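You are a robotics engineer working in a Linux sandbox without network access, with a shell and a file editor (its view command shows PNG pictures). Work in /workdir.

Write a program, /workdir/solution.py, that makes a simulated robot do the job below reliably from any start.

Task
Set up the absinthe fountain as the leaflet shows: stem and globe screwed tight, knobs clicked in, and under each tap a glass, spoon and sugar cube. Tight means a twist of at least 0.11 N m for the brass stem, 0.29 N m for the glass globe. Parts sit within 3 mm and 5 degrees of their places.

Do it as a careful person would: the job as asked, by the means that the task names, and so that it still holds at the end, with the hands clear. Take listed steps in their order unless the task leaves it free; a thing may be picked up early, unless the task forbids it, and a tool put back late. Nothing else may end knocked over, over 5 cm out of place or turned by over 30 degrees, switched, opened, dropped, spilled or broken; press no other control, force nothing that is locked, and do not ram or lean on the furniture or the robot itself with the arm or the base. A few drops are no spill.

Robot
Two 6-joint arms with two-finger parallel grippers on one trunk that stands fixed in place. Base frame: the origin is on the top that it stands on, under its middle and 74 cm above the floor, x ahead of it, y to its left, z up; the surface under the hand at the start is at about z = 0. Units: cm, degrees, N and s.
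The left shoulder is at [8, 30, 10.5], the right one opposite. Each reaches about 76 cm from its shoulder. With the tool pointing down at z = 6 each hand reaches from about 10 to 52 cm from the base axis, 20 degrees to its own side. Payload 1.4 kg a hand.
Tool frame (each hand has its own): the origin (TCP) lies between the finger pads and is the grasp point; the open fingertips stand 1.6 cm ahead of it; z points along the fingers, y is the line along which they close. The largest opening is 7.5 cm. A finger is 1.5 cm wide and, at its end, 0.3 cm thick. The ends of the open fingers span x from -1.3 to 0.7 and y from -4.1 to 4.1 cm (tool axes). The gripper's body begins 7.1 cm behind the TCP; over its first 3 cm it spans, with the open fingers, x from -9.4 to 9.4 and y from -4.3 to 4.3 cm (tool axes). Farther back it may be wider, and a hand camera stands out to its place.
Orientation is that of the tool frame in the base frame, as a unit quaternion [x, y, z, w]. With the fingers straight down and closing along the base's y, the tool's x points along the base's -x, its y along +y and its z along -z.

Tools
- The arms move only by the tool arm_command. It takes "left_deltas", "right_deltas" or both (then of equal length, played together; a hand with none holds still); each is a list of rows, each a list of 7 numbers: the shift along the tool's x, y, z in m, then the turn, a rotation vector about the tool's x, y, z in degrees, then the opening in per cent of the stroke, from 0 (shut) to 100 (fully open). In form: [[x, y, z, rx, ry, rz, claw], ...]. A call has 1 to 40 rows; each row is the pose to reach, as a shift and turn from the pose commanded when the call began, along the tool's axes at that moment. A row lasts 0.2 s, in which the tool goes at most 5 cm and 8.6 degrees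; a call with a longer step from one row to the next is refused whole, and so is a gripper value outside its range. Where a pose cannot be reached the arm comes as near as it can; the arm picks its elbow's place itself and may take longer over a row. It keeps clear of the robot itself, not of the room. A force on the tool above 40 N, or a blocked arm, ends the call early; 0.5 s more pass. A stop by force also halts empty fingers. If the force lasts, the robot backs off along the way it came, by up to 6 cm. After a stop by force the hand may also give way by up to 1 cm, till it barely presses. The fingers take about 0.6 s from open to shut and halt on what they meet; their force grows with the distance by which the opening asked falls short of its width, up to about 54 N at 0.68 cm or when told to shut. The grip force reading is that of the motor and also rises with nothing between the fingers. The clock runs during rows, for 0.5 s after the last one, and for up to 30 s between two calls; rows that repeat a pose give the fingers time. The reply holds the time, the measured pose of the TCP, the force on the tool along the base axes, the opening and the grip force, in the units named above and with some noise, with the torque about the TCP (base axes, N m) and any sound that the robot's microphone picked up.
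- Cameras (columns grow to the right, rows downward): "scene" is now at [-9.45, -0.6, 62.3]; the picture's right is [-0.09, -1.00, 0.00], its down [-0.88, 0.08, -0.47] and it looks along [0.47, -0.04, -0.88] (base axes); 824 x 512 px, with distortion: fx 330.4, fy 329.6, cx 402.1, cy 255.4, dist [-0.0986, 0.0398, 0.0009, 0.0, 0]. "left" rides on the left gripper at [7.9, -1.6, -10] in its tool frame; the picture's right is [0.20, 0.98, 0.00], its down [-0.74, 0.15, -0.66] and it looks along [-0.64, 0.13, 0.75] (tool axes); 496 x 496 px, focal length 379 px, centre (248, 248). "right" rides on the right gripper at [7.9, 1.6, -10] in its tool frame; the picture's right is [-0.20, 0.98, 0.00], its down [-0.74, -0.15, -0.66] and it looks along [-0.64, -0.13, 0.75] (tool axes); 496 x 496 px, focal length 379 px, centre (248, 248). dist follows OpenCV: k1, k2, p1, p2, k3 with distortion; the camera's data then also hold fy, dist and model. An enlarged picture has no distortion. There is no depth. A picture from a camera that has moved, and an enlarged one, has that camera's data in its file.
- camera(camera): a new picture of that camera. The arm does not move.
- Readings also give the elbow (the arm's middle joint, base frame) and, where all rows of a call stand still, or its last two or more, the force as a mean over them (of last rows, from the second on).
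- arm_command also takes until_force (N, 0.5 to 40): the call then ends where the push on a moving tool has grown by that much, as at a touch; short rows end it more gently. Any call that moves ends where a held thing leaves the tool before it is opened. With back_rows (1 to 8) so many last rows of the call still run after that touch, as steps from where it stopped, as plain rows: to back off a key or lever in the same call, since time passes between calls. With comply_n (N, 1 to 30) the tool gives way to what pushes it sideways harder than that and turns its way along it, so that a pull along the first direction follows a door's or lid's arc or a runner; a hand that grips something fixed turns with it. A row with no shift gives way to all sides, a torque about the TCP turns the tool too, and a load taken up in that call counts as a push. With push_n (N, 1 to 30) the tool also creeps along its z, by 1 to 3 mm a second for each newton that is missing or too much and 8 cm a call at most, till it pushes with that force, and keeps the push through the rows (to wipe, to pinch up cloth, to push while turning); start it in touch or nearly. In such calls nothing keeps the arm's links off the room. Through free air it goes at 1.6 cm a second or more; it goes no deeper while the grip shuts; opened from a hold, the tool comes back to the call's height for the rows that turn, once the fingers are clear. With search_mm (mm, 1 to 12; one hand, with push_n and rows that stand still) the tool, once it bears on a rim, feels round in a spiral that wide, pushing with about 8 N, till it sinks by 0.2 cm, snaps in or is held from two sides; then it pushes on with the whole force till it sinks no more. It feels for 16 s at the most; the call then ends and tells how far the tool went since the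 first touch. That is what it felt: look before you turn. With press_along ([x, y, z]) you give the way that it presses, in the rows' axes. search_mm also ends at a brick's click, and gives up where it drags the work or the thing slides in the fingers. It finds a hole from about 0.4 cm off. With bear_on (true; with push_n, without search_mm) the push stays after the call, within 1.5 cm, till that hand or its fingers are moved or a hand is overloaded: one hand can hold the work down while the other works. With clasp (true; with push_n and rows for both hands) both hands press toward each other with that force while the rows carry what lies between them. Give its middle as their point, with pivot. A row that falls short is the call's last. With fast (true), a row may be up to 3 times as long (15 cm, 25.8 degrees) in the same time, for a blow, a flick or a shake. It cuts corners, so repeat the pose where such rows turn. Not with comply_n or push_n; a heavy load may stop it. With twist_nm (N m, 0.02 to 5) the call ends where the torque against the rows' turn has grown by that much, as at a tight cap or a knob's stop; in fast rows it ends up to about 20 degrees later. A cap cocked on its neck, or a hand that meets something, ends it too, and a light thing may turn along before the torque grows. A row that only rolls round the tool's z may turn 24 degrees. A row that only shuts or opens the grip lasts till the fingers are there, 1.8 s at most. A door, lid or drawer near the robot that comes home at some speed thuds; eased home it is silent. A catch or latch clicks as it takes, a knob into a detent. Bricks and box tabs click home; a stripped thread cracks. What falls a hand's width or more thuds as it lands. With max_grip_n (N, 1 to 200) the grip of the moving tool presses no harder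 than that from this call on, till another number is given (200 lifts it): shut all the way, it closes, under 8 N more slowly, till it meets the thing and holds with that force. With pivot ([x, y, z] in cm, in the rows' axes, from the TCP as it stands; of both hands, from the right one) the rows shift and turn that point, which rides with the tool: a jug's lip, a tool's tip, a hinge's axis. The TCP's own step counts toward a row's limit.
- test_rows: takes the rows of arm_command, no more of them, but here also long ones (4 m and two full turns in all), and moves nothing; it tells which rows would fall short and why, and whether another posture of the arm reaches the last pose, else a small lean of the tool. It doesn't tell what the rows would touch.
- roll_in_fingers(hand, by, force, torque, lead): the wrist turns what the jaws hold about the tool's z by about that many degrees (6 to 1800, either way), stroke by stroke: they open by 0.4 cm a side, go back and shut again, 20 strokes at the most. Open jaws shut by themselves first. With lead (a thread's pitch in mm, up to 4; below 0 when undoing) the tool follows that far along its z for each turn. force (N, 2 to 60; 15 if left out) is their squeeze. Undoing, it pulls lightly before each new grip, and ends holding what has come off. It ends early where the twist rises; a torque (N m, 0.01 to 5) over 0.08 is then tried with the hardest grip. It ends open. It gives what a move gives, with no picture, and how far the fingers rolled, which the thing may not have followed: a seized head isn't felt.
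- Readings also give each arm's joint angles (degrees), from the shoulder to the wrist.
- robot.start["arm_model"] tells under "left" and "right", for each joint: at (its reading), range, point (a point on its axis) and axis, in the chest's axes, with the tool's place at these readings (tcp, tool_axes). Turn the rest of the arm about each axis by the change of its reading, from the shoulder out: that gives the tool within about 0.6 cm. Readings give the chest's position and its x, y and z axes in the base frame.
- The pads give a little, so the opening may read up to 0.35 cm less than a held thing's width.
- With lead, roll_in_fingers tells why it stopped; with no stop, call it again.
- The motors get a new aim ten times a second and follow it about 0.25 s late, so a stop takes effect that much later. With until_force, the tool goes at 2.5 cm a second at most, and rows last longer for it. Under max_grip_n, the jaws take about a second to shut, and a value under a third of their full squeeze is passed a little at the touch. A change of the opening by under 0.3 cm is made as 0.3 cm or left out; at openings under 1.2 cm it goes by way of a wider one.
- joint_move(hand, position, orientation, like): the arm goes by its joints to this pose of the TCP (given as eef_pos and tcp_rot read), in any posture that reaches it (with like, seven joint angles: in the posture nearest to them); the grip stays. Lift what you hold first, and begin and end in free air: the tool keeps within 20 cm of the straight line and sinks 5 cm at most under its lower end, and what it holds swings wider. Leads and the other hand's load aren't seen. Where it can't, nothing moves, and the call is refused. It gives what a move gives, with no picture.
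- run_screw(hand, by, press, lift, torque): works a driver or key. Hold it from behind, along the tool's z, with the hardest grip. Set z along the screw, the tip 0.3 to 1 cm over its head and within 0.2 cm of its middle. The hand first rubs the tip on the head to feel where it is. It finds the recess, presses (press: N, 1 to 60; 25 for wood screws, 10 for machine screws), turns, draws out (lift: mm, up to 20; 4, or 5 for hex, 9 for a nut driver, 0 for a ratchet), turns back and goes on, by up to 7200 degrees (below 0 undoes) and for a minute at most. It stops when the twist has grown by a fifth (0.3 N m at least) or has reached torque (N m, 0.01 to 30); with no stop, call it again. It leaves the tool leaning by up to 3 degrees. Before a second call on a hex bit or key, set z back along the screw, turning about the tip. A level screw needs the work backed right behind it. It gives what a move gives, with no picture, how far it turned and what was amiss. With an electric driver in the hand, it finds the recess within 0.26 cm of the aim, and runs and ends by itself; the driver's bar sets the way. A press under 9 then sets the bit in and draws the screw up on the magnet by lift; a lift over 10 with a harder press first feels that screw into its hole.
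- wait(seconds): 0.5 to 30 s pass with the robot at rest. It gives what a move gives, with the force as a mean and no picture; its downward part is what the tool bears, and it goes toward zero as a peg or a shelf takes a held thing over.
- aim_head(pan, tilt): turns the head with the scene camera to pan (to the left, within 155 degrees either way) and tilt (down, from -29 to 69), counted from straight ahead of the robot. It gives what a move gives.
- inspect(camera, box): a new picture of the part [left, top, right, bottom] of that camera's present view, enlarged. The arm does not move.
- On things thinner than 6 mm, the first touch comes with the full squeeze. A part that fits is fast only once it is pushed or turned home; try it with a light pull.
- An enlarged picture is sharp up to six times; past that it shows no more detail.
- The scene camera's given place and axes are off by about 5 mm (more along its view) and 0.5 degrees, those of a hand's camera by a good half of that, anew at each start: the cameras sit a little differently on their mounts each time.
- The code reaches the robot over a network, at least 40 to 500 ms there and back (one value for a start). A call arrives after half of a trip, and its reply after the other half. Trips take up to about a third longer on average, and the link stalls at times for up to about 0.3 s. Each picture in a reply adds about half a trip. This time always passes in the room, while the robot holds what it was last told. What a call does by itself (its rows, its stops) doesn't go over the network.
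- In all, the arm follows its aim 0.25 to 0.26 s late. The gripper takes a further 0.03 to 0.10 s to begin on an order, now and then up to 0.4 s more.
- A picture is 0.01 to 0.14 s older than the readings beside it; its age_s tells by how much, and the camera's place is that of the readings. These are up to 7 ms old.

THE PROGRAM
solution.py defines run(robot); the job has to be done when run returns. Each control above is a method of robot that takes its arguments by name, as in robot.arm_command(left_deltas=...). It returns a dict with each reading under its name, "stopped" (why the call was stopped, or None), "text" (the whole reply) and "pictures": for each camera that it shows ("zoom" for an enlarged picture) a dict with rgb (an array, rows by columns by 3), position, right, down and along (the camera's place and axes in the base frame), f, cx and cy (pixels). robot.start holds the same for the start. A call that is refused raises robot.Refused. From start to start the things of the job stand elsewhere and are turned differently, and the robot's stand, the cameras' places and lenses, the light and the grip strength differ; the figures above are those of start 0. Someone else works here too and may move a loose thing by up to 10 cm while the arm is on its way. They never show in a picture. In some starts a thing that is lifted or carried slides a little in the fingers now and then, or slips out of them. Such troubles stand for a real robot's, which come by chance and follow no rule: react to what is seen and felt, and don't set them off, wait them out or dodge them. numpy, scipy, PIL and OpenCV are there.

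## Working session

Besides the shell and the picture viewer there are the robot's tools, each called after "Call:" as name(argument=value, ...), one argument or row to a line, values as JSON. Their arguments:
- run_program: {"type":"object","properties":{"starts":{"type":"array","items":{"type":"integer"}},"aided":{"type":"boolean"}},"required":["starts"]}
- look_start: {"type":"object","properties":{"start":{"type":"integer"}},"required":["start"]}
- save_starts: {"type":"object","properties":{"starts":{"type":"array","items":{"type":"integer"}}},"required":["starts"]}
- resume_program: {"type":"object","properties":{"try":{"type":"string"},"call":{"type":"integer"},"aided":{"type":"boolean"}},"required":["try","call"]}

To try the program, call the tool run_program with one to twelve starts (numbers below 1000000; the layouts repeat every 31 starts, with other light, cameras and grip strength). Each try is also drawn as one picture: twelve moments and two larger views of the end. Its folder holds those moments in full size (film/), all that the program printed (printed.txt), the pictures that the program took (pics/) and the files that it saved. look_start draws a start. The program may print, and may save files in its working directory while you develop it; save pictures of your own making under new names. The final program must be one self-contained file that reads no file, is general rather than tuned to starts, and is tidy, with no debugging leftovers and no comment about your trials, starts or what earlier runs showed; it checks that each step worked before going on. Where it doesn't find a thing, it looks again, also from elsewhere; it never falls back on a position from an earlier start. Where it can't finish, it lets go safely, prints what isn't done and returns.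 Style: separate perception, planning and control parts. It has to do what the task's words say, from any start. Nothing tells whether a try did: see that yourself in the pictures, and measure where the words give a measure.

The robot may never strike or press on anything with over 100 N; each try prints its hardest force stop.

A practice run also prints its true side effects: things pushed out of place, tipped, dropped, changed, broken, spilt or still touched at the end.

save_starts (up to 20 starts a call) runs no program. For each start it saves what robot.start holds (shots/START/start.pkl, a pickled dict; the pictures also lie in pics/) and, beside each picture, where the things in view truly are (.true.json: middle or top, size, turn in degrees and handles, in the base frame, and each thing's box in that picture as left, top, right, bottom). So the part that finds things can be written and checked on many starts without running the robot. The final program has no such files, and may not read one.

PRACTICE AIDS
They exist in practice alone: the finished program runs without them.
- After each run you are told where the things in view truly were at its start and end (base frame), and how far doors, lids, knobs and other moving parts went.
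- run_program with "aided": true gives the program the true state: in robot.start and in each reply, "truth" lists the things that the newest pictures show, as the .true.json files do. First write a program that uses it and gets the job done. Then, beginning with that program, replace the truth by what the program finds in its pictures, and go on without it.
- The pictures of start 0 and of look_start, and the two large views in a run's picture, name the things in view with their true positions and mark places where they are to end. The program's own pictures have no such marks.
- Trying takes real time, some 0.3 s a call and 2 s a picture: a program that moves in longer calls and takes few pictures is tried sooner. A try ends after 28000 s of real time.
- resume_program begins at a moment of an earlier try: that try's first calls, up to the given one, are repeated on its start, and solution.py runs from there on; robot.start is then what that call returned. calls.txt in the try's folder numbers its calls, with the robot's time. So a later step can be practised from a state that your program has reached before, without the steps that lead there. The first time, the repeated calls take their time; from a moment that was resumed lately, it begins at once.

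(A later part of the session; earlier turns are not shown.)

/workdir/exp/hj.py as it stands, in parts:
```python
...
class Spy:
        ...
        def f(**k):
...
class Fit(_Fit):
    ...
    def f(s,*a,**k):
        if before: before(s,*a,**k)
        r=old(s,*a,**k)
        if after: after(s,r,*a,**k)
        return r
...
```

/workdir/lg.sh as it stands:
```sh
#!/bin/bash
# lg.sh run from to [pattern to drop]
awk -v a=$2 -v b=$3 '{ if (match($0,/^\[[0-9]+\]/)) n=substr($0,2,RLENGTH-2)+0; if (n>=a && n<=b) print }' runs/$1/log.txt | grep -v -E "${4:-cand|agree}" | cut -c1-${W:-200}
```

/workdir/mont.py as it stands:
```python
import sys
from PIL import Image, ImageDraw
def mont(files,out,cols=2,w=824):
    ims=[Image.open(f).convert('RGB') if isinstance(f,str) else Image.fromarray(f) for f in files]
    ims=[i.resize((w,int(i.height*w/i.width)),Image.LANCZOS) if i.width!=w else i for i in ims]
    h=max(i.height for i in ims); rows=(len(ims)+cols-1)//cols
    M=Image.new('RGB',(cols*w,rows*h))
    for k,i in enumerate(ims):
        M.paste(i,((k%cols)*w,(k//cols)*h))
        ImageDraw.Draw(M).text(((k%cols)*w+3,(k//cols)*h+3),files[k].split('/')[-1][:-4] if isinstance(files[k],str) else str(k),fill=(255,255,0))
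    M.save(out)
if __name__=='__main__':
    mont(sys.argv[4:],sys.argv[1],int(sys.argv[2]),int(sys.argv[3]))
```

View /workdir/pics/m.png

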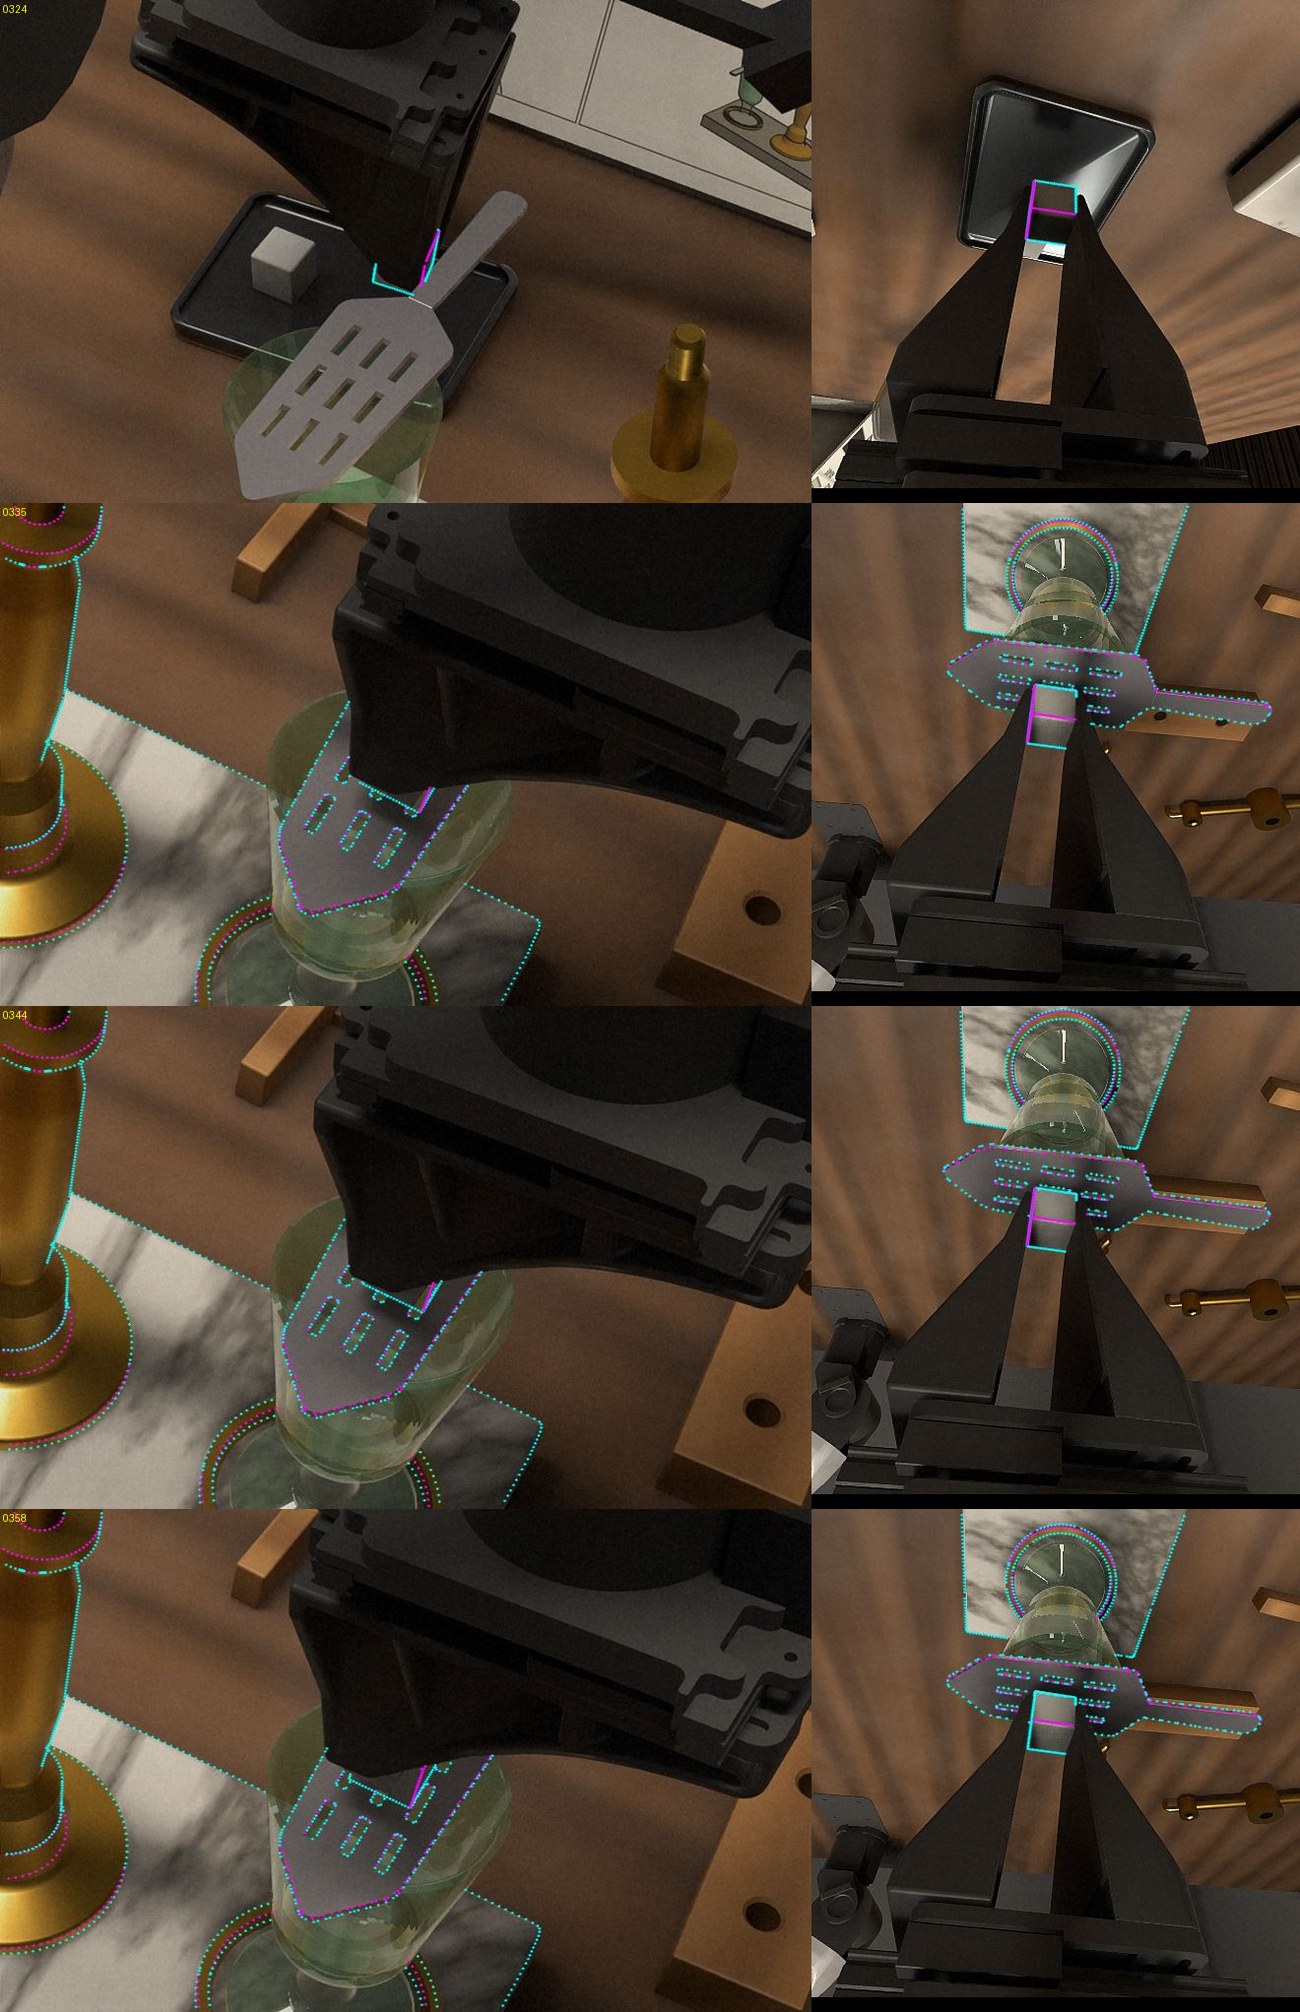

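```bash
cd /workdir && for k in cube knob globe lid stem crossarm spoon glass; do echo "== $k"; for s in 0 1 2 4 5 6; do grep -E "revise $k .* w [0-9]" runs/046_start$s/log.txt | sed -E 's/.*est-true \[([^]]*)\].*/\1/' | awk '{if (NF==3) printf "%.2f ", sqrt($1*$1+$2*$2); else printf "? "} END {print ""}'; done; done
```

```text
== cube
0.21 0.16 0.10 0.13 0.08 0.20 0.13 0.11 
0.12 0.20 0.20 0.24 0.06 0.03 
0.41 0.16 0.22 0.22 0.23 0.17 0.16 0.06 0.08 0.04 
0.24 0.11 0.13 0.03 0.02 0.05 0.09 
0.14 0.01 0.11 0.08 0.07 0.11 0.08 0.03 
0.04 0.11 0.13 0.01 0.27 0.45 0.46 0.12 0.19 0.16 
== knob
0.13 0.09 0.16 0.10 0.12 0.13 0.08 0.21 0.11 0.14 0.11 0.22 
0.28 0.09 0.05 0.05 0.37 0.22 0.14 0.18 0.17 
0.32 0.19 0.12 0.16 0.12 0.14 0.19 0.13 0.16 0.18 0.22 
0.09 0.03 0.04 0.04 0.29 0.05 0.10 0.10 
0.27 0.15 0.12 0.17 0.26 0.07 0.11 0.12 0.10 0.16 0.14 

== globe
0.44 0.19 0.07 0.10 0.05 
0.45 0.07 0.10 
0.23 0.68 0.65 0.67 0.59 0.65 0.61 0.11 0.13 0.14 
0.89 0.11 0.14 0.13 0.11 
0.19 0.15 0.12 0.15 

== lid
0.34 0.03 0.08 0.11 0.11 
0.45 0.40 0.03 0.06 
0.10 0.18 0.16 
0.86 0.09 0.05 
0.17 0.16 0.09 0.17 

== stem
0.41 0.09 0.11 0.19 0.09 0.07 0.16 
0.13 0.17 0.02 0.01 0.05 
0.14 0.07 0.15 0.20 
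0.07 0.06 0.06 0.06 
0.21 0.08 0.10 0.13 0.19 
0.34 0.10 0.05 0.08 0.13 
== crossarm
0.11 0.04 0.13 
0.47 0.12 0.07 
0.12 0.09 0.18 
0.09 0.08 0.07 0.08 
0.12 0.08 0.12 0.11 

== spoon
0.11 0.19 0.13 0.12 0.15 0.15 0.10 0.10 0.13 
0.13 0.11 0.11 0.16 0.15 0.09 0.14 
0.12 0.17 0.06 0.15 0.18 0.16 
0.16 0.09 0.02 0.01 0.17 0.09 0.01 
0.13 0.11 0.09 0.09 0.19 0.11 0.19 
0.11 0.12 0.17 0.17 0.16 0.10 0.10 
== glass
0.16 0.10 0.10 0.09 0.16 0.16 0.12 0.14 0.10 
0.42 0.20 0.12 0.19 0.07 0.05 0.04 
0.16 0.09 0.02 0.05 0.48 0.26 0.09 0.09 
0.06 0.05 0.05 0.11 0.06 0.05 0.05 
0.04 0.07 0.06 0.02 0.03 0.32 0.12 0.05 
0.18 0.08 0.09 0.35 0.11 0.08 0.03 0.08 
```

```bash
cd /workdir && cat src/50_rig.py
```

```text
# ------------------------------------------------------------------------------------------------
# Control: moves and pictures
# ------------------------------------------------------------------------------------------------

class Setback(Exception):
    """A move or a look did not go as planned."""


class Lost(Setback):
    """A thing is not where it was thought to be."""

    def __init__(self, thing):
        super().__init__(f"the {thing.kind} is not where it was")
        self.thing = thing


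HEAD_TILT = 55


def pan_to(point):
    return float(np.clip(heading(point - [-3, 0, 0]), -75, 75))


class Rig:
    """The robot's controls, with the arms' models and the head camera's calibration."""

    def __init__(self, robot):
        self.robot = robot
        self.arms = [Arm("left", 1), Arm("right", -1)]
        self.head_error, self.home_pan, self.snaps = np.eye(4), None, 0
        self._note(robot.start)
        self.head_picture = robot.start["pictures"]["scene"]
        self.head_pose = camera_pose(self.head_picture)
        for arm in self.arms:
            arm.picture = robot.start["pictures"][arm.name]
            arm.mount = inverse(arm.reading) @ camera_pose(arm.picture)
            arm.lens.reset(arm.mount, (0.3, 0.25))

    def _note(self, reply):
        self.pan, self.tilt = reply["head pan, tilt"]
        for arm in self.arms:
            arm.read(reply)

    def call(self, control, **arguments):
        try:
            reply = getattr(self.robot, control)(**arguments)
        except self.robot.Refused as refusal:
            raise Setback(f"{control} was refused: {refusal}") from None
        if "left_eef_pos" in reply:
            self._note(reply)
        self.snaps += "snap" in reply["text"].partition("heard")[2]
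        return reply

    def other(self, arm):
        return self.arms[arm is self.arms[0]]

    # Moves

    def rows(self, arm, postures, openings=None, touching=False, **options):
        """Plays postures as rows; openings are in cm.

        In free air they count from where the arm stands, which makes up for its sag. After a call
        in touch with something they count from the last aim, which lies beyond what is touched.
        """
        openings = np.broadcast_to(arm.opening if openings is None else openings, len(postures))
        back = inverse(arm.as_read(self.aim(arm)))
        rows = []
        for T, opening in zip(back @ arm.as_read(np.array(postures)), openings):
            twist = to_twist(T)
            rows.append([*(twist[:3] / 100), *np.degrees(twist[3:]), min(100, 100 * opening / OPENING)])
        reply = self.call("arm_command", **{arm.name + "_deltas": np.array(rows).tolist()}, **options)
        arm.opening = float(openings[-1])
        stopped = reply["stopped"] or ""
        arm.aim = postures[-1] if touching and not stopped else None
        if "blocked" in stopped or "force" in stopped or "leant on" in reply["text"]:
            arm.snags.append(arm.q)
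            raise Setback(f"the {arm.name} arm met something")
        if stopped and not ("twist_nm" in options and "torque" in stopped):
            raise Setback(f"the {arm.name} arm was {stopped}")
        return reply

    def aim(self, arm):
        return arm.q if arm.aim is None else arm.aim

    def ease(self, arm, posture, step=1.5, **options):
        """Brings the aim to a posture in small steps, in touch with something."""
        start = self.aim(arm)
        count = min(int(np.abs(posture - start).max() / step) + 1, 38)
        return self.rows(arm, list(np.linspace(start, posture, count + 1)[1:]) + [posture], touching=True, **options)

    def relax(self, arm):
        """Takes the aim back to where the arm stands, so that it no longer presses."""
        if arm.aim is not None:
            self.ease(arm, arm.q)
            arm.aim = None

    def follow(self, arm, legs, pace=1.0, rest=1, opening=None):
        """Moves along legs of postures, easing in and out of each."""
        self.relax(arm)
        timed = []
        for leg in legs:
            T = arm.as_read(leg)
            turns = Rotation.from_matrix(np.swapaxes(T[:-1, :3, :3], 1, 2) @ T[1:, :3, :3]).magnitude()
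            efforts = np.maximum(norm(np.diff(T[:, :3, 3], axis=0)) / 3.6, np.degrees(turns) / 7) / pace
            effort = np.concatenate([[0], np.cumsum(efforts + 1e-6)])
            pieces = math.ceil(effort[-1] / 32)
            count = math.ceil(effort[-1] / pieces) + 2
            speeds = np.minimum(np.minimum(np.arange(1, count + 1), np.arange(count, 0, -1)), 3)
            for piece in range(pieces):
                marks = (piece + np.cumsum(speeds) / speeds.sum()) * effort[-1] / pieces
                timed.append(list(np.column_stack([np.interp(marks, effort, joint) for joint in leg.T])))
        timed[-1] += timed[-1][-1:] * rest
        while timed:
            postures = timed.pop(0)
            while timed and len(postures) + len(timed[0]) <= 40:
                postures += timed.pop(0)
            self.rows(arm, postures, opening)

    def line(self, arm, target, step=0.5, turn=2.0):
        """Postures along the straight way from the tool's present pose to a target."""
        start = arm.present()
        postures = arm.solve(np.array([start] + straight(start, target, step, turn)))
        if joint_room(postures).min() < -1:
            raise Setback("a straight move is out of reach")
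        return postures

    def glide(self, arm, target, pace=0.35, within=None):
        """Moves the tool straight to a pose and, if asked, trims it to within so many cm."""
        self.follow(arm, [self.line(arm, target)], pace)
        for _ in range(4) if within else ():
            distance, angle = gap(arm.present(), target)
            if distance < within and angle < 6 * within:
                break
            if distance > 2.5:
                raise Setback(f"the {arm.name} hand did not get there")
            self.rows(arm, [arm.solve(target)] * 2)

    def grip(self, arm, opening, force=None):
        """Opens or shuts the fingers where the hand stands."""
        limit = {} if force is None else {"max_grip_n": force}
        return self.rows(arm, [self.aim(arm)] * 2, opening, arm.aim is not None, **limit)

    # Pictures

    def aim_head(self, pan):
        if abs(pan - self.pan) + abs(HEAD_TILT - self.tilt) > 1:
            self.call("aim_head", pan=float(pan), tilt=HEAD_TILT)
            self.head_picture = self.call("camera", camera="scene")["pictures"]["scene"]
            self.head_pose = camera_pose(self.head_picture)

    def face(self, point):
        """Turns the head so that it sees a point, if possible as it stood when it was calibrated."""
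        pan = pan_to(point)
        if abs(pan - self.home_pan) < 40:
            self.aim_head(self.home_pan)
        elif abs(pan - self.pan) > 25:
            self.aim_head(pan)

    def head_frame(self):
        """The head camera's pose. Its calibration holds best at the pan where it was made."""
        if self.home_pan is None:
            return Frame(self.head_pose @ self.head_error, (0.5, 0.5, 1.0, 0.5, 0.5, 0.5))
        return Frame(self.head_pose @ self.head_error, [0.03 + 0.007 * abs(self.pan - self.home_pan)] * 2)

    def _enlarged(self, camera, picture, pose, points, margin):
        """A picture of the part of a camera's view that holds the points, or None if they are outside."""
        size = np.array(picture["rgb"].shape[1::-1])
        low, high = 0 * size, size
        if points is not None:
            local = apply(inverse(pose), points)
            flat = local[:, :2] / np.maximum(local[:, 2:], 1)
            k1, k2 = picture.get("dist", (0, 0))[:2]
            square = (flat * flat).sum(1, keepdims=True).clip(0, 2.5)
            pixels = flat * (1 + k1 * square + k2 * square ** 2) * picture["f"] + [picture["cx"], picture["cy"]]
            pad = margin * picture["f"] / max(norm(local).mean(), 1)
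            low, high = np.maximum(pixels.min(0) - pad, 0), np.minimum(pixels.max(0) + pad, size)
            if (high - low).min() < 4:
                return None
            half = max(((high - low) / size).max(), 1 / 6) * size / 2
            centre = np.clip((low + high) / 2, half, size - half)
            low, high = centre - half, centre + half
        return self.call("inspect", camera=camera, box=[int(round(v)) for v in (*low, *high)])["pictures"]["zoom"]

    def head_view(self, frame, points=None, margin=1.5):
        """A view from the head, enlarged round the points, or None."""
        picture = self._enlarged("scene", self.head_picture, frame.world, points, margin)
        if picture is None:
            return None
        blockers = [thing for arm in self.arms for thing in arm.body()]
        return View(picture, Frame(inverse(self.head_pose) @ camera_pose(picture), None, frame), blockers)

    def hand_view(self, arm, points=None, margin=1.5):
        """A view from a hand, enlarged round the points if there are any, or None."""
        if points is None:
            picture = self.call("camera", camera=arm.name)["pictures"][arm.name]
        else:
            picture = self._enlarged(arm.name, arm.picture, arm.lens.world, points, margin)
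        if picture is None:
            return None
        frame = Frame(inverse(arm.reading @ arm.mount) @ camera_pose(picture), None, arm.lens)
        return View(picture, frame, [arm.palm, arm.fingers()] + self.other(arm).body())

    def park_both(self):
        """Folds both arms back from the start, out of the head camera's way."""
        for posture in (RAISED, PARKED):
            for arm in self.arms:
                self.follow(arm, [np.linspace(arm.q, posture, 20)])
```

```bash
cd /workdir && W=250 ./lg.sh 046_start2 571 650 'agree|NOTE|revise (stem|glass|spoon|cube|knob|cross)|ease|^ +[a-z]+ \['; ./py - <<'E'
from dev import *
import glob
fs=[f for f in sorted(glob.glob('runs/046_start2/fits/*.jpg')) if 572<=int(f[-8:-4])<=650]; print([f[-8:-4] for f in fs])
mont([fs[i] for i in (1,3,-3,-1)],'pics/m.png',1,1300)
E
```

```text
[571]    fit 2.3s base 0.81/0.89 mv 0.01,0.3; stem 0.63/0.63 mv 0.08,0.2; glass 0.71/0.80 mv 0.04,0.2; glass 0.65/0.85 mv 0.05,0.2; spoon 0.77/0.73 mv 0.06,0.2; spoon 0.72/0.73 mv 0.05,0.3; cube 0.72/0.00 mv 0.05,0.4; cube 0.55/0.69 mv 0.05,0.6; cros
[571]
        REVIEW
[571] == PLACE globe cpu 98
[571] park right
[571] take globe[48.2 46.3  5.6] left tilt 60 at [-0.4  0.  10.8]
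[571] reach globe[48.2 46.3  5.6] left tilt 60 at [-0.4  0.  10.8] 
[574]    fit 0.3s globe 0.70/0.63 mv 0.15,1.9; tool [ 0.25 -0.18 -0.12  0.1   0.22  0.07]
[580]    width 5.08
[584]    fit 0.3s globe 0.75/0.65 mv 0.39,0.6; tool [ 0.14 -0.11  0.04  0.07 -0.27 -0.09]
[584]     revise globe 0.71 seen 1.05  est-true [-0.02  0.23  0.02] w 5.08
[584] carry left goal[31.1 11.7 19.5]
[586] line_up left goal[31.1 11.7 19.5] 1.15 
[588]    fit 0.4s base 0.00/0.00 mv 0.01,0.4; stem 0.69/0.00 mv 0.01,0.4; crossarm 0.74/0.00 mv 0.09,0.3; globe 0.00/0.55 mv 0.13,0.2; tool [ 0.  0.  0.  0.  0. -0.]
[588]     revise globe 0.40 seen 1.06  est-true [ 0.55 -0.4   0.35] w 5.04
[594]    fit 0.4s base 0.00/0.00 mv 0.00,0.1; stem 0.79/0.00 mv 0.00,0.1; crossarm 0.71/0.00 mv 0.02,0.1; globe 0.00/0.54 mv 0.01,0.3; tool [ 0. -0.  0.  0.  0.  0.]
[594]     revise globe 0.39 seen 1.07  est-true [ 0.58 -0.29  0.27] w 5.04
[594] feel_in left goal[31.  11.7 19.6] 0.75 0.25
[601]   ^ at fill>insert>feel_in
[601] SETBACK the globe did not go in
[602] rise left 3.00
[605]    fit 0.2s globe 0.00/0.57 mv 0.08,0.2; tool [ 0.  0. -0. -0. -0. -0.]
[605]     revise globe 0.40 seen 1.08  est-true [ 0.56 -0.37  0.26] w 5.04
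[605] == PLACE globe cpu 102
[605] carry left goal[31.  11.7 19.6]
[606] line_up left goal[31.  11.7 19.6] 1.15 
[608]    fit 0.4s base 0.00/0.00 mv 0.00,0.0; stem 0.65/0.00 mv 0.00,0.0; crossarm 0.67/0.00 mv 0.01,0.1; globe 0.00/0.56 mv 0.09,0.5; tool [ 0. -0.  0. -0. -0. -0.]
[608]     revise globe 0.40 seen 1.06  est-true [ 0.56 -0.19  0.28] w 5.04
[615]    fit 0.4s base 0.00/0.00 mv 0.00,0.0; stem 0.81/0.00 mv 0.00,0.0; crossarm 0.68/0.00 mv 0.01,0.0; globe 0.00/0.56 mv 0.03,0.2; tool [-0.  0.  0.  0.  0.  0.]
[615]     revise globe 0.41 seen 1.05  est-true [ 0.62 -0.21  0.33] w 5.04
[620]    fit 0.4s base 0.00/0.00 mv 0.00,0.0; stem 0.75/0.00 mv 0.00,0.0; crossarm 0.69/0.00 mv 0.00,0.0; globe 0.00/0.56 mv 0.02,0.1; tool [ 0.  0. -0.  0.  0. -0.]
[620]     revise globe 0.40 seen 1.06  est-true [ 0.54 -0.29  0.28] w 5.04
[620] feel_in left goal[31.  11.7 19.6] 0.75 0.25
[626]   ^ at fill>insert>feel_in
[626] SETBACK the globe did not go in
[627] rise left 3.00
[630]    fit 0.2s globe 0.60/0.53 mv 0.81,1.4; tool [ 0.47  0.06 -0.26 -0.15  0.69  0.41]
[630]     revise globe 0.59 seen 1.08  est-true [ 0.07  0.09 -0.01] w 5.04
[630] == PLACE globe cpu 105
[630] carry left goal[31.  11.7 19.6]
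[631] line_up left goal[31.  11.7 19.6] 1.15 
[633]    fit 0.4s base 0.00/0.00 mv 0.00,0.0; stem 0.74/0.00 mv 0.00,0.0; crossarm 0.73/0.00 mv 0.00,0.0; globe 0.59/0.53 mv 0.32,0.4; tool [ 0.23 -0.06 -0.15 -0.04  0.3   0.17]
[633]     revise globe 0.58 seen 1.06  est-true [ 0.06  0.12 -0.01] w 5.04
[639]    fit 0.4s base 0.00/0.00 mv 0.00,0.0; stem 0.74/0.00 mv 0.00,0.0; crossarm 0.73/0.00 mv 0.00,0.0; globe 0.58/0.54 mv 0.18,0.2; tool [ 0.13  0.01 -0.14 -0.07  0.08  0.16]
[639]     revise globe 0.58 seen 1.05  est-true [ 0.08  0.12 -0.06] w 5.04
[639] feel_in left goal[31.  11.7 19.6] 0.75 0.25
[643] let_go left
[645] screw globe[31.  11.7 25. ] 0.50 
[645] park left
[646] reach globe[31.  11.7 25. ] right tilt 64 at [-0.3 -0.1 10.6] 
[649]    fit 0.5s base 0.00/0.00 mv 0.01,0.1; stem 0.68/0.00 mv 0.00,0.1; crossarm 0.71/0.00 mv 0.01,0.1; globe 0.61/0.59 mv 0.27,0.5; tool [-0.1   0.09 -0.13 -0.05 -0.1   0.05]
['0574', '0584', '0588', '0594', '0605', '0608', '0615', '0620', '0630', '0633', '0639', '0649']
```

View /workdir/pics/m.png

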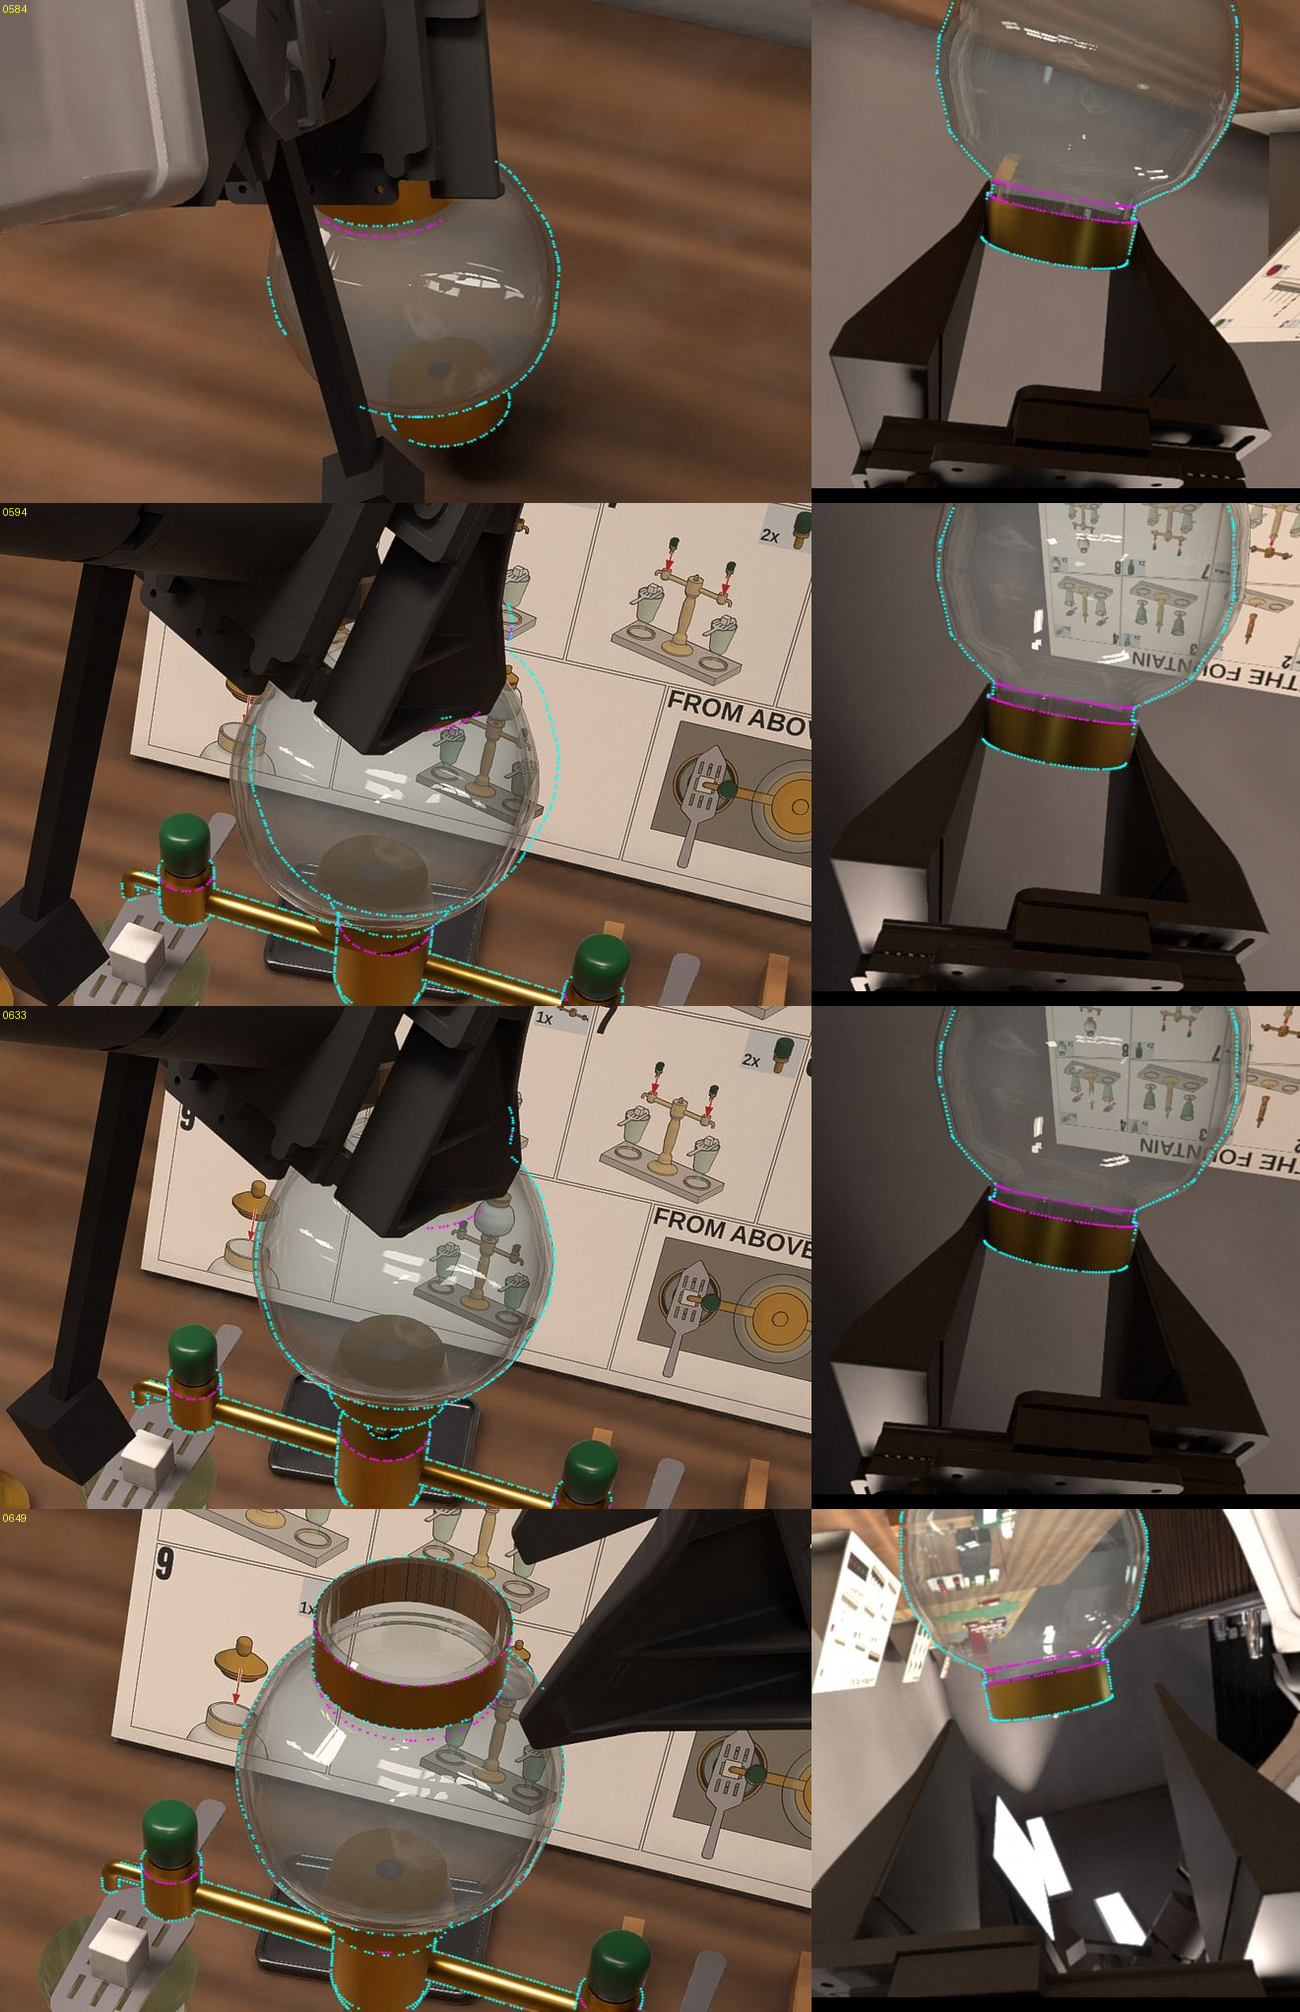

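```bash
cd /workdir && cat src/40_arm.py; cat src/48_places.py
```

```text
# ------------------------------------------------------------------------------------------------
# Planning: the arms
# ------------------------------------------------------------------------------------------------

LOWER = np.array([-140, -88, 28, -88, -88, -118.0])
UPPER = np.array([140, 118, 175, 88, 88, 118.0])
RAISED = np.array([0, -10, 80, 40, 0, 0.0])
PARKED = np.array([0, -24, 76, -14, 0, 0.0])
UPPER_ARM, FOREARM, WRIST = np.array([0, 0, 26.4]), np.array([-6, 0, 24.5]), np.array([0, 0, 7.4])
TOOL = np.array([4.4, 0, 16.63])

# How far an arm's readings may be off: the place and lean of its foot, then its six joints.
ARM_SPREAD = np.array([1.1, 0.7, 0.4, 0.5, 0.7, 0.3, 0.6, 0.6, 0.8, 2.6, 1.9, 2.6])
STIFFNESS = np.array([80, 80, 80, 10, 10, 10.0])   # of the joints, in N m a radian
ARM_PLAY = np.diag(np.square([0.08] * 3 + [math.radians(0.25)] * 3))


def link_frames(foot, q):
    """The frames of the six links and of the tool, for any number of postures."""
    q = np.moveaxis(np.asarray(q, float), -1, 0)
    joints = [rot_z(q[0]), shift(2, 0, 0) @ rot_y(q[1]), shift(*UPPER_ARM) @ rot_y(q[2]),
              shift(*FOREARM) @ rot_y(q[3]), shift(*WRIST) @ rot_x(q[4]), rot_z(q[5]), shift(*TOOL)]
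    return list(itertools.accumulate(joints, np.matmul, initial=foot))[1:]


def joint_angles(T):
    """The postures that put the tool at poses given from the arm's foot, or as near as the arm gets."""
    wrist = T[..., :3, 3] - T[..., :3, :3] @ TOOL
    swing = np.degrees(np.arctan2(wrist[..., 1], wrist[..., 0]))
    M = rot_z(-swing) @ T
    pitch = (np.arctan2(M[..., 0, 2], M[..., 2, 2]) + 1) % (2 * np.pi) - 1
    ahead, high = norm(wrist[..., :2]) - 2 - WRIST[2] * np.sin(pitch), wrist[..., 2] - WRIST[2] * np.cos(pitch)
    a, b = norm(UPPER_ARM), norm(FOREARM)
    bend = np.arccos(np.clip((ahead ** 2 + high ** 2 - a * a - b * b) / (2 * a * b), -1, 1))
    shoulder = np.arctan2(ahead, high) - np.arctan2(b * np.sin(bend), a + b * np.cos(bend))
    elbow = bend + math.atan2(-FOREARM[0], FOREARM[2])
    rest = [shoulder, elbow, pitch - shoulder - elbow, -np.arcsin(np.clip(M[..., 1, 2], -1, 1)),
            np.arctan2(M[..., 1, 0], M[..., 1, 1])]
    return np.stack([swing] + [np.degrees(angle) for angle in rest], -1)


def joint_room(q):
    """Degrees left to a joint's limit, or till the wrist is over the arm's foot; below zero past that."""
    pitches = np.radians(np.cumsum(q[..., 1:4], -1))
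    links = np.array([UPPER_ARM, FOREARM, WRIST])
    out = 2 + np.sin(pitches) @ links[:, 2] + np.cos(pitches) @ links[:, 0]
    return np.minimum(np.minimum(q - LOWER, UPPER - q).min(-1), 2 * (out - 8.5))


class Arm:
    """One arm: its readings, and what the cameras have shown about where it truly is."""

    def __init__(self, name, side):
        self.name, self.side = name, side
        self.foot = shift(6, 30 * side, 10.5)
        self.error, self.doubt = np.zeros(len(ARM_SPREAD)), np.diag(ARM_SPREAD ** 2)
        self.slack = np.eye(4)
        self.frame = Frame()
        self.lens = Frame(parent=self.frame)
        self.q = self.reading = self.width = self.aim = None
        self.held = self.grip = self.source = None   # what it holds, how, and where that was taken from
        self.opening, self.engaged = OPENING, False
        self.snags = []   # postures in which the arm met something unforeseen
        self.palm = Thing("palm", self.frame, PALM)
        self.pedestal = Thing("pedestal", Frame(self.foot), PEDESTAL)
        self.lens_mount = Thing("lens mount", self.frame, lens_mount_shape(side))
        self.link_shapes = [Shape().solid(rod(a - 0.7 * r * unit(np.subtract(b, a)),
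                                              b + 0.7 * r * unit(np.subtract(b, a)), r))
                            for _, a, b, r in LINKS]

    def read(self, reply):
        self.reading = pose_of(Rotation.from_quat(reply[self.name + "_tcp_rot"]).as_matrix(),
                               reply[self.name + "_eef_pos"])
        self.width = reply[self.name + "_width"]
        self._update()

    def _update(self):
        self.q = self._posture(self.error)
        self.frame.reset(self.present())

    def _foot_as_read(self, error):
        return self.foot @ from_twist(np.concatenate([error[:3], np.radians(error[3:6])]))

    def _posture(self, error):
        """The true posture behind the present reading, if that has these errors."""
        return joint_angles(inverse(self._foot_as_read(error)) @ self.reading @ self.slack) - error[6:]

    def as_read(self, q):
        """What the tool's pose reads as when the arm truly stands in a posture."""
        return link_frames(self._foot_as_read(self.error), q + self.error[6:])[-1] @ inverse(self.slack)

    def links(self, q):
        return link_frames(self.foot, q)

    def tool(self, q):
        return self.links(q)[-1]

    def present(self):
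        return self.tool(self.q)

    def solve(self, T):
        return joint_angles(inverse(self.foot) @ T)

    def _screws(self, q, point):
        """How each joint (rows) shifts a point of the tool, in m, and turns the tool."""
        frames = self.links(q)
        axes = np.stack([frame[..., :3, k] for frame, k in zip(frames, (2, 1, 1, 1, 0, 2))], -2)
        levers = point - np.stack([frame[..., :3, 3] for frame in frames[:6]], -2)
        return np.concatenate([np.cross(axes, levers / 100), axes], -1)

    def pressing(self, q, point, down, twist=0):
        """What to command so that the soft joints, held at q, press down on a point and twist clockwise."""
        return q - np.degrees(self._screws(q, point) @ [0, 0, down, 0, 0, twist] / STIFFNESS)

    def _sensitivity(self):
        """How the tool's true pose changes with each of the errors."""
        reading, columns = self.as_read(self.q), []
        for nudge in 0.01 * np.eye(len(self.error)):
            error = self.error + nudge
            changed = link_frames(self._foot_as_read(error), self.q + error[6:])[-1] @ inverse(self.slack)
            columns.append(to_twist(inverse(changed) @ reading) / 0.01)
        return np.column_stack(columns)

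    def loosen(self):
        """Frees the tool's frame for a fit, as far as it is in doubt."""
        self.slack = np.eye(4)
        self._update()
        J = self._sensitivity()
        self.frame.reset(spread=J @ self.doubt @ J.T + ARM_PLAY)

    def learn(self):
        """Takes what a fit made of the tool's frame into the arm's model; the slack takes the rest."""
        frame = self.frame
        gain = self.doubt @ self._sensitivity().T @ np.linalg.inv(frame.covariance)
        self.error = self.error + gain @ to_twist(inverse(frame.expected) @ frame.pose)
        self.doubt = self.doubt - gain @ (frame.covariance - frame.posterior) @ gain.T
        self.doubt = self.doubt + np.diag((0.02 * ARM_SPREAD) ** 2)
        self.slack = inverse(self.reading) @ self.as_read(self.solve(frame.pose))
        self._update()

    def fingers(self):
        return Thing("fingers", self.frame, fingers_shape(round(self.width, 1)))

    def _body(self, q, frame):
        frames = self.links(q)
        links = [Thing("link", Frame(frames[link[0]]), shape) for link, shape in zip(LINKS, self.link_shapes)]
        hand = [Thing(part.kind, frame, part.shape) for part in (self.palm, self.lens_mount, self.fingers())]
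        return hand + links + [self.pedestal]

    def body(self):
        """The arm as it stands now, as things."""
        return self._body(self.q, self.frame)

    def parked_body(self):
        return self._body(PARKED, Frame(self.tool(PARKED)))


# ------------------------------------------------------------------------------------------------
# Planning: the leaflet's places, and which part goes to which
# ------------------------------------------------------------------------------------------------

RIM = SLAB_TOP + GLASS_HEIGHT
HUB_SEAT = BOSS_TOP + STEM_COLLAR
GLOBE_SEAT = HUB_SEAT + HUB_HEIGHT

# How a part in its place may be off: along and about its own axes.
ON_PIN, ON_LEVEL = (0.02, 0.02, 0.25, 0.15, 0.15, 0.01), (0.25, 0.25, 0.02, 0.2, 0.2, 4)
FREEDOM = {"stem": ON_PIN, "glass": ON_LEVEL, "spoon": ON_LEVEL, "cube": ON_LEVEL, "knob": ON_PIN, "globe": ON_PIN,
           "crossarm": (0.02, 0.02, 0.2, 0.3, 0.3, 3), "lid": (0.15, 0.15, 0.15, 3, 3, 0.01)}


class Place:
    """A part's pose in the base's frame, the place that it rests on, and the thing that is in it.

    The part is lowered from `lift` above its goal, which lies `proud` above the pose.
    """

    def __init__(self, kind, x, z, lift, under=None, proud=0.0):
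        self.kind, self.pose, self.lift, self.under, self.proud = kind, shift(x, 0, z), lift, under, proud
        self.thing, self.done = None, False

    def carrier(self, base):
        """The thing that the part is measured from, and its pose in that thing's frame."""
        if self.kind in ("knob", "lid") and self.under.thing:
            return self.under.thing, inverse(self.under.pose) @ self.pose
        return base, self.pose

    def goal(self, base):
        """The lid may come in aslant, since a hand hardly reaches down from so high."""
        carrier, pose = self.carrier(base)
        leans = np.array([0, 6, 12] if self.kind == "lid" else [0])[:, None]
        raised = pose @ shift(0, 0, self.proud + SHAPES[self.kind].bounds[1, 0] * np.sin(np.radians(leans)))
        turns = TURNS[self.kind]
        return Goal(raised @ turns @ rot_y(-leans), carrier, self.lift, np.repeat(0.4 * leans, len(turns)))

    def seat(self, thing, base, height=0.0):
        """Says that a thing is in this place, or so much above it."""
        carrier, pose = self.carrier(base)
        self.thing, thing.frame.parent = thing, carrier.frame
        thing.frame.reset(shift(0, 0, height) @ pose, FREEDOM[self.kind])

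    def error(self, base):
        """How far the part is from its place, in cm and degrees."""
        carrier, pose = self.carrier(base)
        return misfit(self.kind, self.thing.pose, carrier.pose @ pose)

    def is_right(self, base, places):
        """The crossarm is swung straight once its knobs are in; the globe then clamps it."""
        distance, angle = self.error(base)
        borne = sum(place.done for place in places if place.under is self)
        return distance < 0.2 and angle < ((4.5, 4.5, 1.2, 2.0)[borne] if self.kind == "crossarm" else 3.5)


def leaflet_places():
    """The places in the order of the leaflet's steps."""
    stem = Place("stem", 0, BOSS_TOP, 2.3, proud=0.35)
    glasses = [Place("glass", x, SLAB_TOP, 2) for x in (-RING_X, RING_X)]
    spoons = [Place("spoon", glass.pose[0, 3], RIM, 1.5, glass) for glass in glasses]
    cubes = [Place("cube", spoon.pose[0, 3], RIM + SPOON_THICKNESS, 1.5, spoon) for spoon in spoons]
    crossarm = Place("crossarm", 0, HUB_SEAT, 5.3, stem)
    knobs = [Place("knob", x, HUB_SEAT + SOCKET_TOP - KNOB_PIN, 2.6, crossarm) for x in (-SOCKET_X, SOCKET_X)]
    globe = Place("globe", 0, GLOBE_SEAT, 2, crossarm, proud=0.3)
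    lid = Place("lid", 0, GLOBE_SEAT + GLOBE_HEIGHT - LID_PLUG, 2, globe)
    return [stem, *glasses, *spoons, *cubes, crossarm, *knobs, globe, lid]


Rehearsal = collections.namedtuple("Rehearsal", "cost thing place stuck after")


def rehearse(planner, base, things, places):
    """Tries in the mind each order in which like things may go to their places, and returns the best.

    It tells which thing goes first and where, which get stuck, and how the table is afterward.
    """
    for by_stops in (False, True):
        options = []
        for ordered, filled in itertools.product(*map(itertools.permutations, (things, places))):
            cost, stuck, ahead = 0, [], planner
            for thing, place in zip(ordered, filled):
                route = ahead.route(thing, place.goal(base), by_stops)
                cost += route.cost if route else 60
                stuck += [] if route else [(thing, place, ahead)]
                ahead = ahead.imagine([thing], [Thing(thing.kind, Frame(base.pose @ place.pose))])
            options.append(Rehearsal(cost, ordered[0], filled[0], stuck, ahead))
        best = min(options, key=lambda option: option.cost)
        if not best.stuck:
            break
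    return best


def foresee(planner, base, things, places):
    """Rehearses the rest of the job with wide margins: what it costs, and which things get stuck."""
    planner, cost, stuck = planner.imagine(caution=1), 0, []
    for kind, group in itertools.groupby(places, lambda place: place.kind):
        like = [thing for thing in things if thing.kind == kind]
        if like:
            step = rehearse(planner, base, like, list(group))
            planner, cost, stuck = step.after, cost + step.cost, stuck + step.stuck
    return cost, stuck


def hemmed_in(planner, base, things, places):
    """The things that the half-built fountain will put out of reach, each with better spots for it.

    The spoons' handles may point to either side; while none is laid, the better side is taken.
    """
    spoons = [place for place in places if place.kind == "spoon"]
    options = []
    for _ in range(2 if len(spoons) == 2 else 1):
        for place in spoons if len(spoons) == 2 else ():
            place.pose = place.pose @ rot_z(180)
        options.append((*foresee(planner, base, things, places), [place.pose for place in spoons]))
    _, stuck, poses = min(options, key=lambda option: option[0])
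    for place, pose in zip(spoons, poses):
        place.pose = pose
    for thing, place, ahead in stuck:
        spots = ahead.staging(thing, place.goal(base), planner) if thing.kind != "spoon" else []
        if len(spots):
            yield thing, Goal(spots[:, None] @ TURNS[thing.kind])
```

```bash
cd /workdir && grep -n -E "^ +cube|REVIEW|== PLACE" runs/046_start5/log.txt | grep -v REVIEW | awk '{ $1=""; print }' | cut -c1-100 | tail -32; grep -E "revise cube" runs/046_start5/log.txt | cut -c1-120 | tail -22
```

```text
 == PLACE cube cpu 68
 cube [-0. 0.09 0.01]0.5 TRUE [-0.03 0.11 0.03]-1.0t0
 cube [ 0.03 0.14 -0. ]1.9 TRUE [-0.07 -0.02 0.03]0.0t0
 == PLACE crossarm cpu 73
 cube [-0.01 0.04 0.01]0.5 TRUE [-0.03 0.11 0.03]-1.0t0
 cube [-0.01 0.11 0. ]1.6 TRUE [-0.07 -0.02 0.03]0.0t0
 == PLACE knob cpu 79
 cube [-0.03 0.05 0.01]1.0 TRUE [-0.03 0.11 0.03]-1.0t0
 cube [-0.02 0.1 0. ]1.5 TRUE [-0.07 -0.02 0.03]0.0t0
 == PLACE knob cpu 89
 cube [0.05 0.06 0.01]0.1 TRUE [-0.03 0.11 0.03]-1.0t0
 cube [0. 0.13 0. ]1.1 TRUE [-0.07 -0.02 0.03]0.0t0
 == PLACE crossarm cpu 100
 cube [0.05 0.06 0.01]0.1 TRUE [-0.03 0.11 0.03]-1.0t0
 cube [0.01 0.1 0. ]0.8 TRUE [-0.07 -0.02 0.03]0.0t0
 == PLACE globe cpu 106
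 cube [0. 0.17 0.01]0.6 TRUE [-0.04 0.04 0.03]0.0t0
 cube! [0.18 0.16 0. ]1.0 TRUE [-0.09 0.35 0.03]1.0t0
 == PLACE cube cpu 114
 == PLACE cube cpu 114
 == PLACE cube cpu 114
 == PLACE cube cpu 114
 == PLACE cube cpu 114
 == PLACE cube cpu 114
 == PLACE cube cpu 114
 == PLACE cube cpu 114
 == PLACE lid cpu 114
 cube [-0.01 0.18 0.01]0.5 TRUE [-0.04 0.04 0.03]0.0t0
 cube! [0.19 0.15 0. ]1.1 TRUE [-0.09 0.35 0.03]1.0t0
 == PLACE None cpu 122
 cube [-0.01 0.19 0.01]0.4 TRUE [-0.04 0.04 0.03]0.0t0
 cube! [0.18 0.15 0. ]1.1 TRUE [-0.09 0.35 0.03]1.0t0
[370]     revise cube 0.66 seen 1.03  est-true [ 0.11 -0.01  0.02] w 1.57
[374]     revise cube 0.63 seen 1.63  est-true [-0.06  0.05  0.02] w 1.57
[381]     revise cube 0.62 seen 0.65  est-true [-0.02 -0.02  0.05] w 1.57
[387]     revise cube 0.69 seen 1.25 MOVED 0.01,0.0 est-true [-0.04  0.03 -0.03]
[387]     revise cube 0.54 seen 0.59 MOVED 0.01,0.1 est-true [-0.09  0.11 -0.02]
[430]     revise cube 0.59 seen 0.62 MOVED 0.01,0.1 est-true [-0.    0.02 -0.03]
[430]     revise cube 0.60 seen 2.00 MOVED 0.01,0.1 est-true [-0.07  0.07 -0.02]
[491]     revise cube 0.70 seen 1.73 MOVED 0.00,0.0 est-true [-0.02  0.   -0.02]
[491]     revise cube 0.58 seen 1.00 MOVED 0.01,0.0 est-true [-0.05  0.06 -0.02]
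[564]     revise cube 0.59 seen 1.00 MOVED 0.00,0.0 est-true [ 0.01  0.08 -0.03]
[564]     revise cube 0.56 seen 2.00 MOVED 0.01,0.1 est-true [-0.11  0.07 -0.01]
[586]     revise cube 0.40 seen 0.11 MOVED 0.01,0.1 est-true [-0.01  0.08 -0.02]
[586]     revise cube 0.63 seen 2.00 MOVED 0.02,0.1 est-true [-0.07  0.07 -0.01]
[716]     revise cube 0.55 seen 1.00 MOVED 0.01,0.0 est-true [-0.02  0.04 -0.03]
[716]     revise cube 0.53 seen 1.00 MOVED 0.00,0.0 est-true [ 0.01  0.09 -0.02]
[722]     revise cube 0.81 seen 2.00 MOVED 0.00,0.0 est-true [ 0.07  0.27 -0.05]
[761]     revise cube 0.57 seen 1.00 MOVED 0.01,0.0 est-true [-0.03  0.03 -0.03]
[761]     revise cube 0.55 seen 1.00 MOVED 0.00,0.0 est-true [ 0.02  0.1  -0.02]
[768]     revise cube 0.81 seen 2.00 MOVED 0.00,0.0 est-true [ 0.1   0.28 -0.05]
[770]     revise cube 0.56 seen 1.00 MOVED 0.01,0.0 est-true [-0.04  0.03 -0.03]
[770]     revise cube 0.54 seen 1.00 MOVED 0.00,0.0 est-true [ 0.01  0.1  -0.02]
[776]     revise cube 0.80 seen 2.00 MOVED 0.00,0.0 est-true [ 0.08  0.27 -0.04]
```

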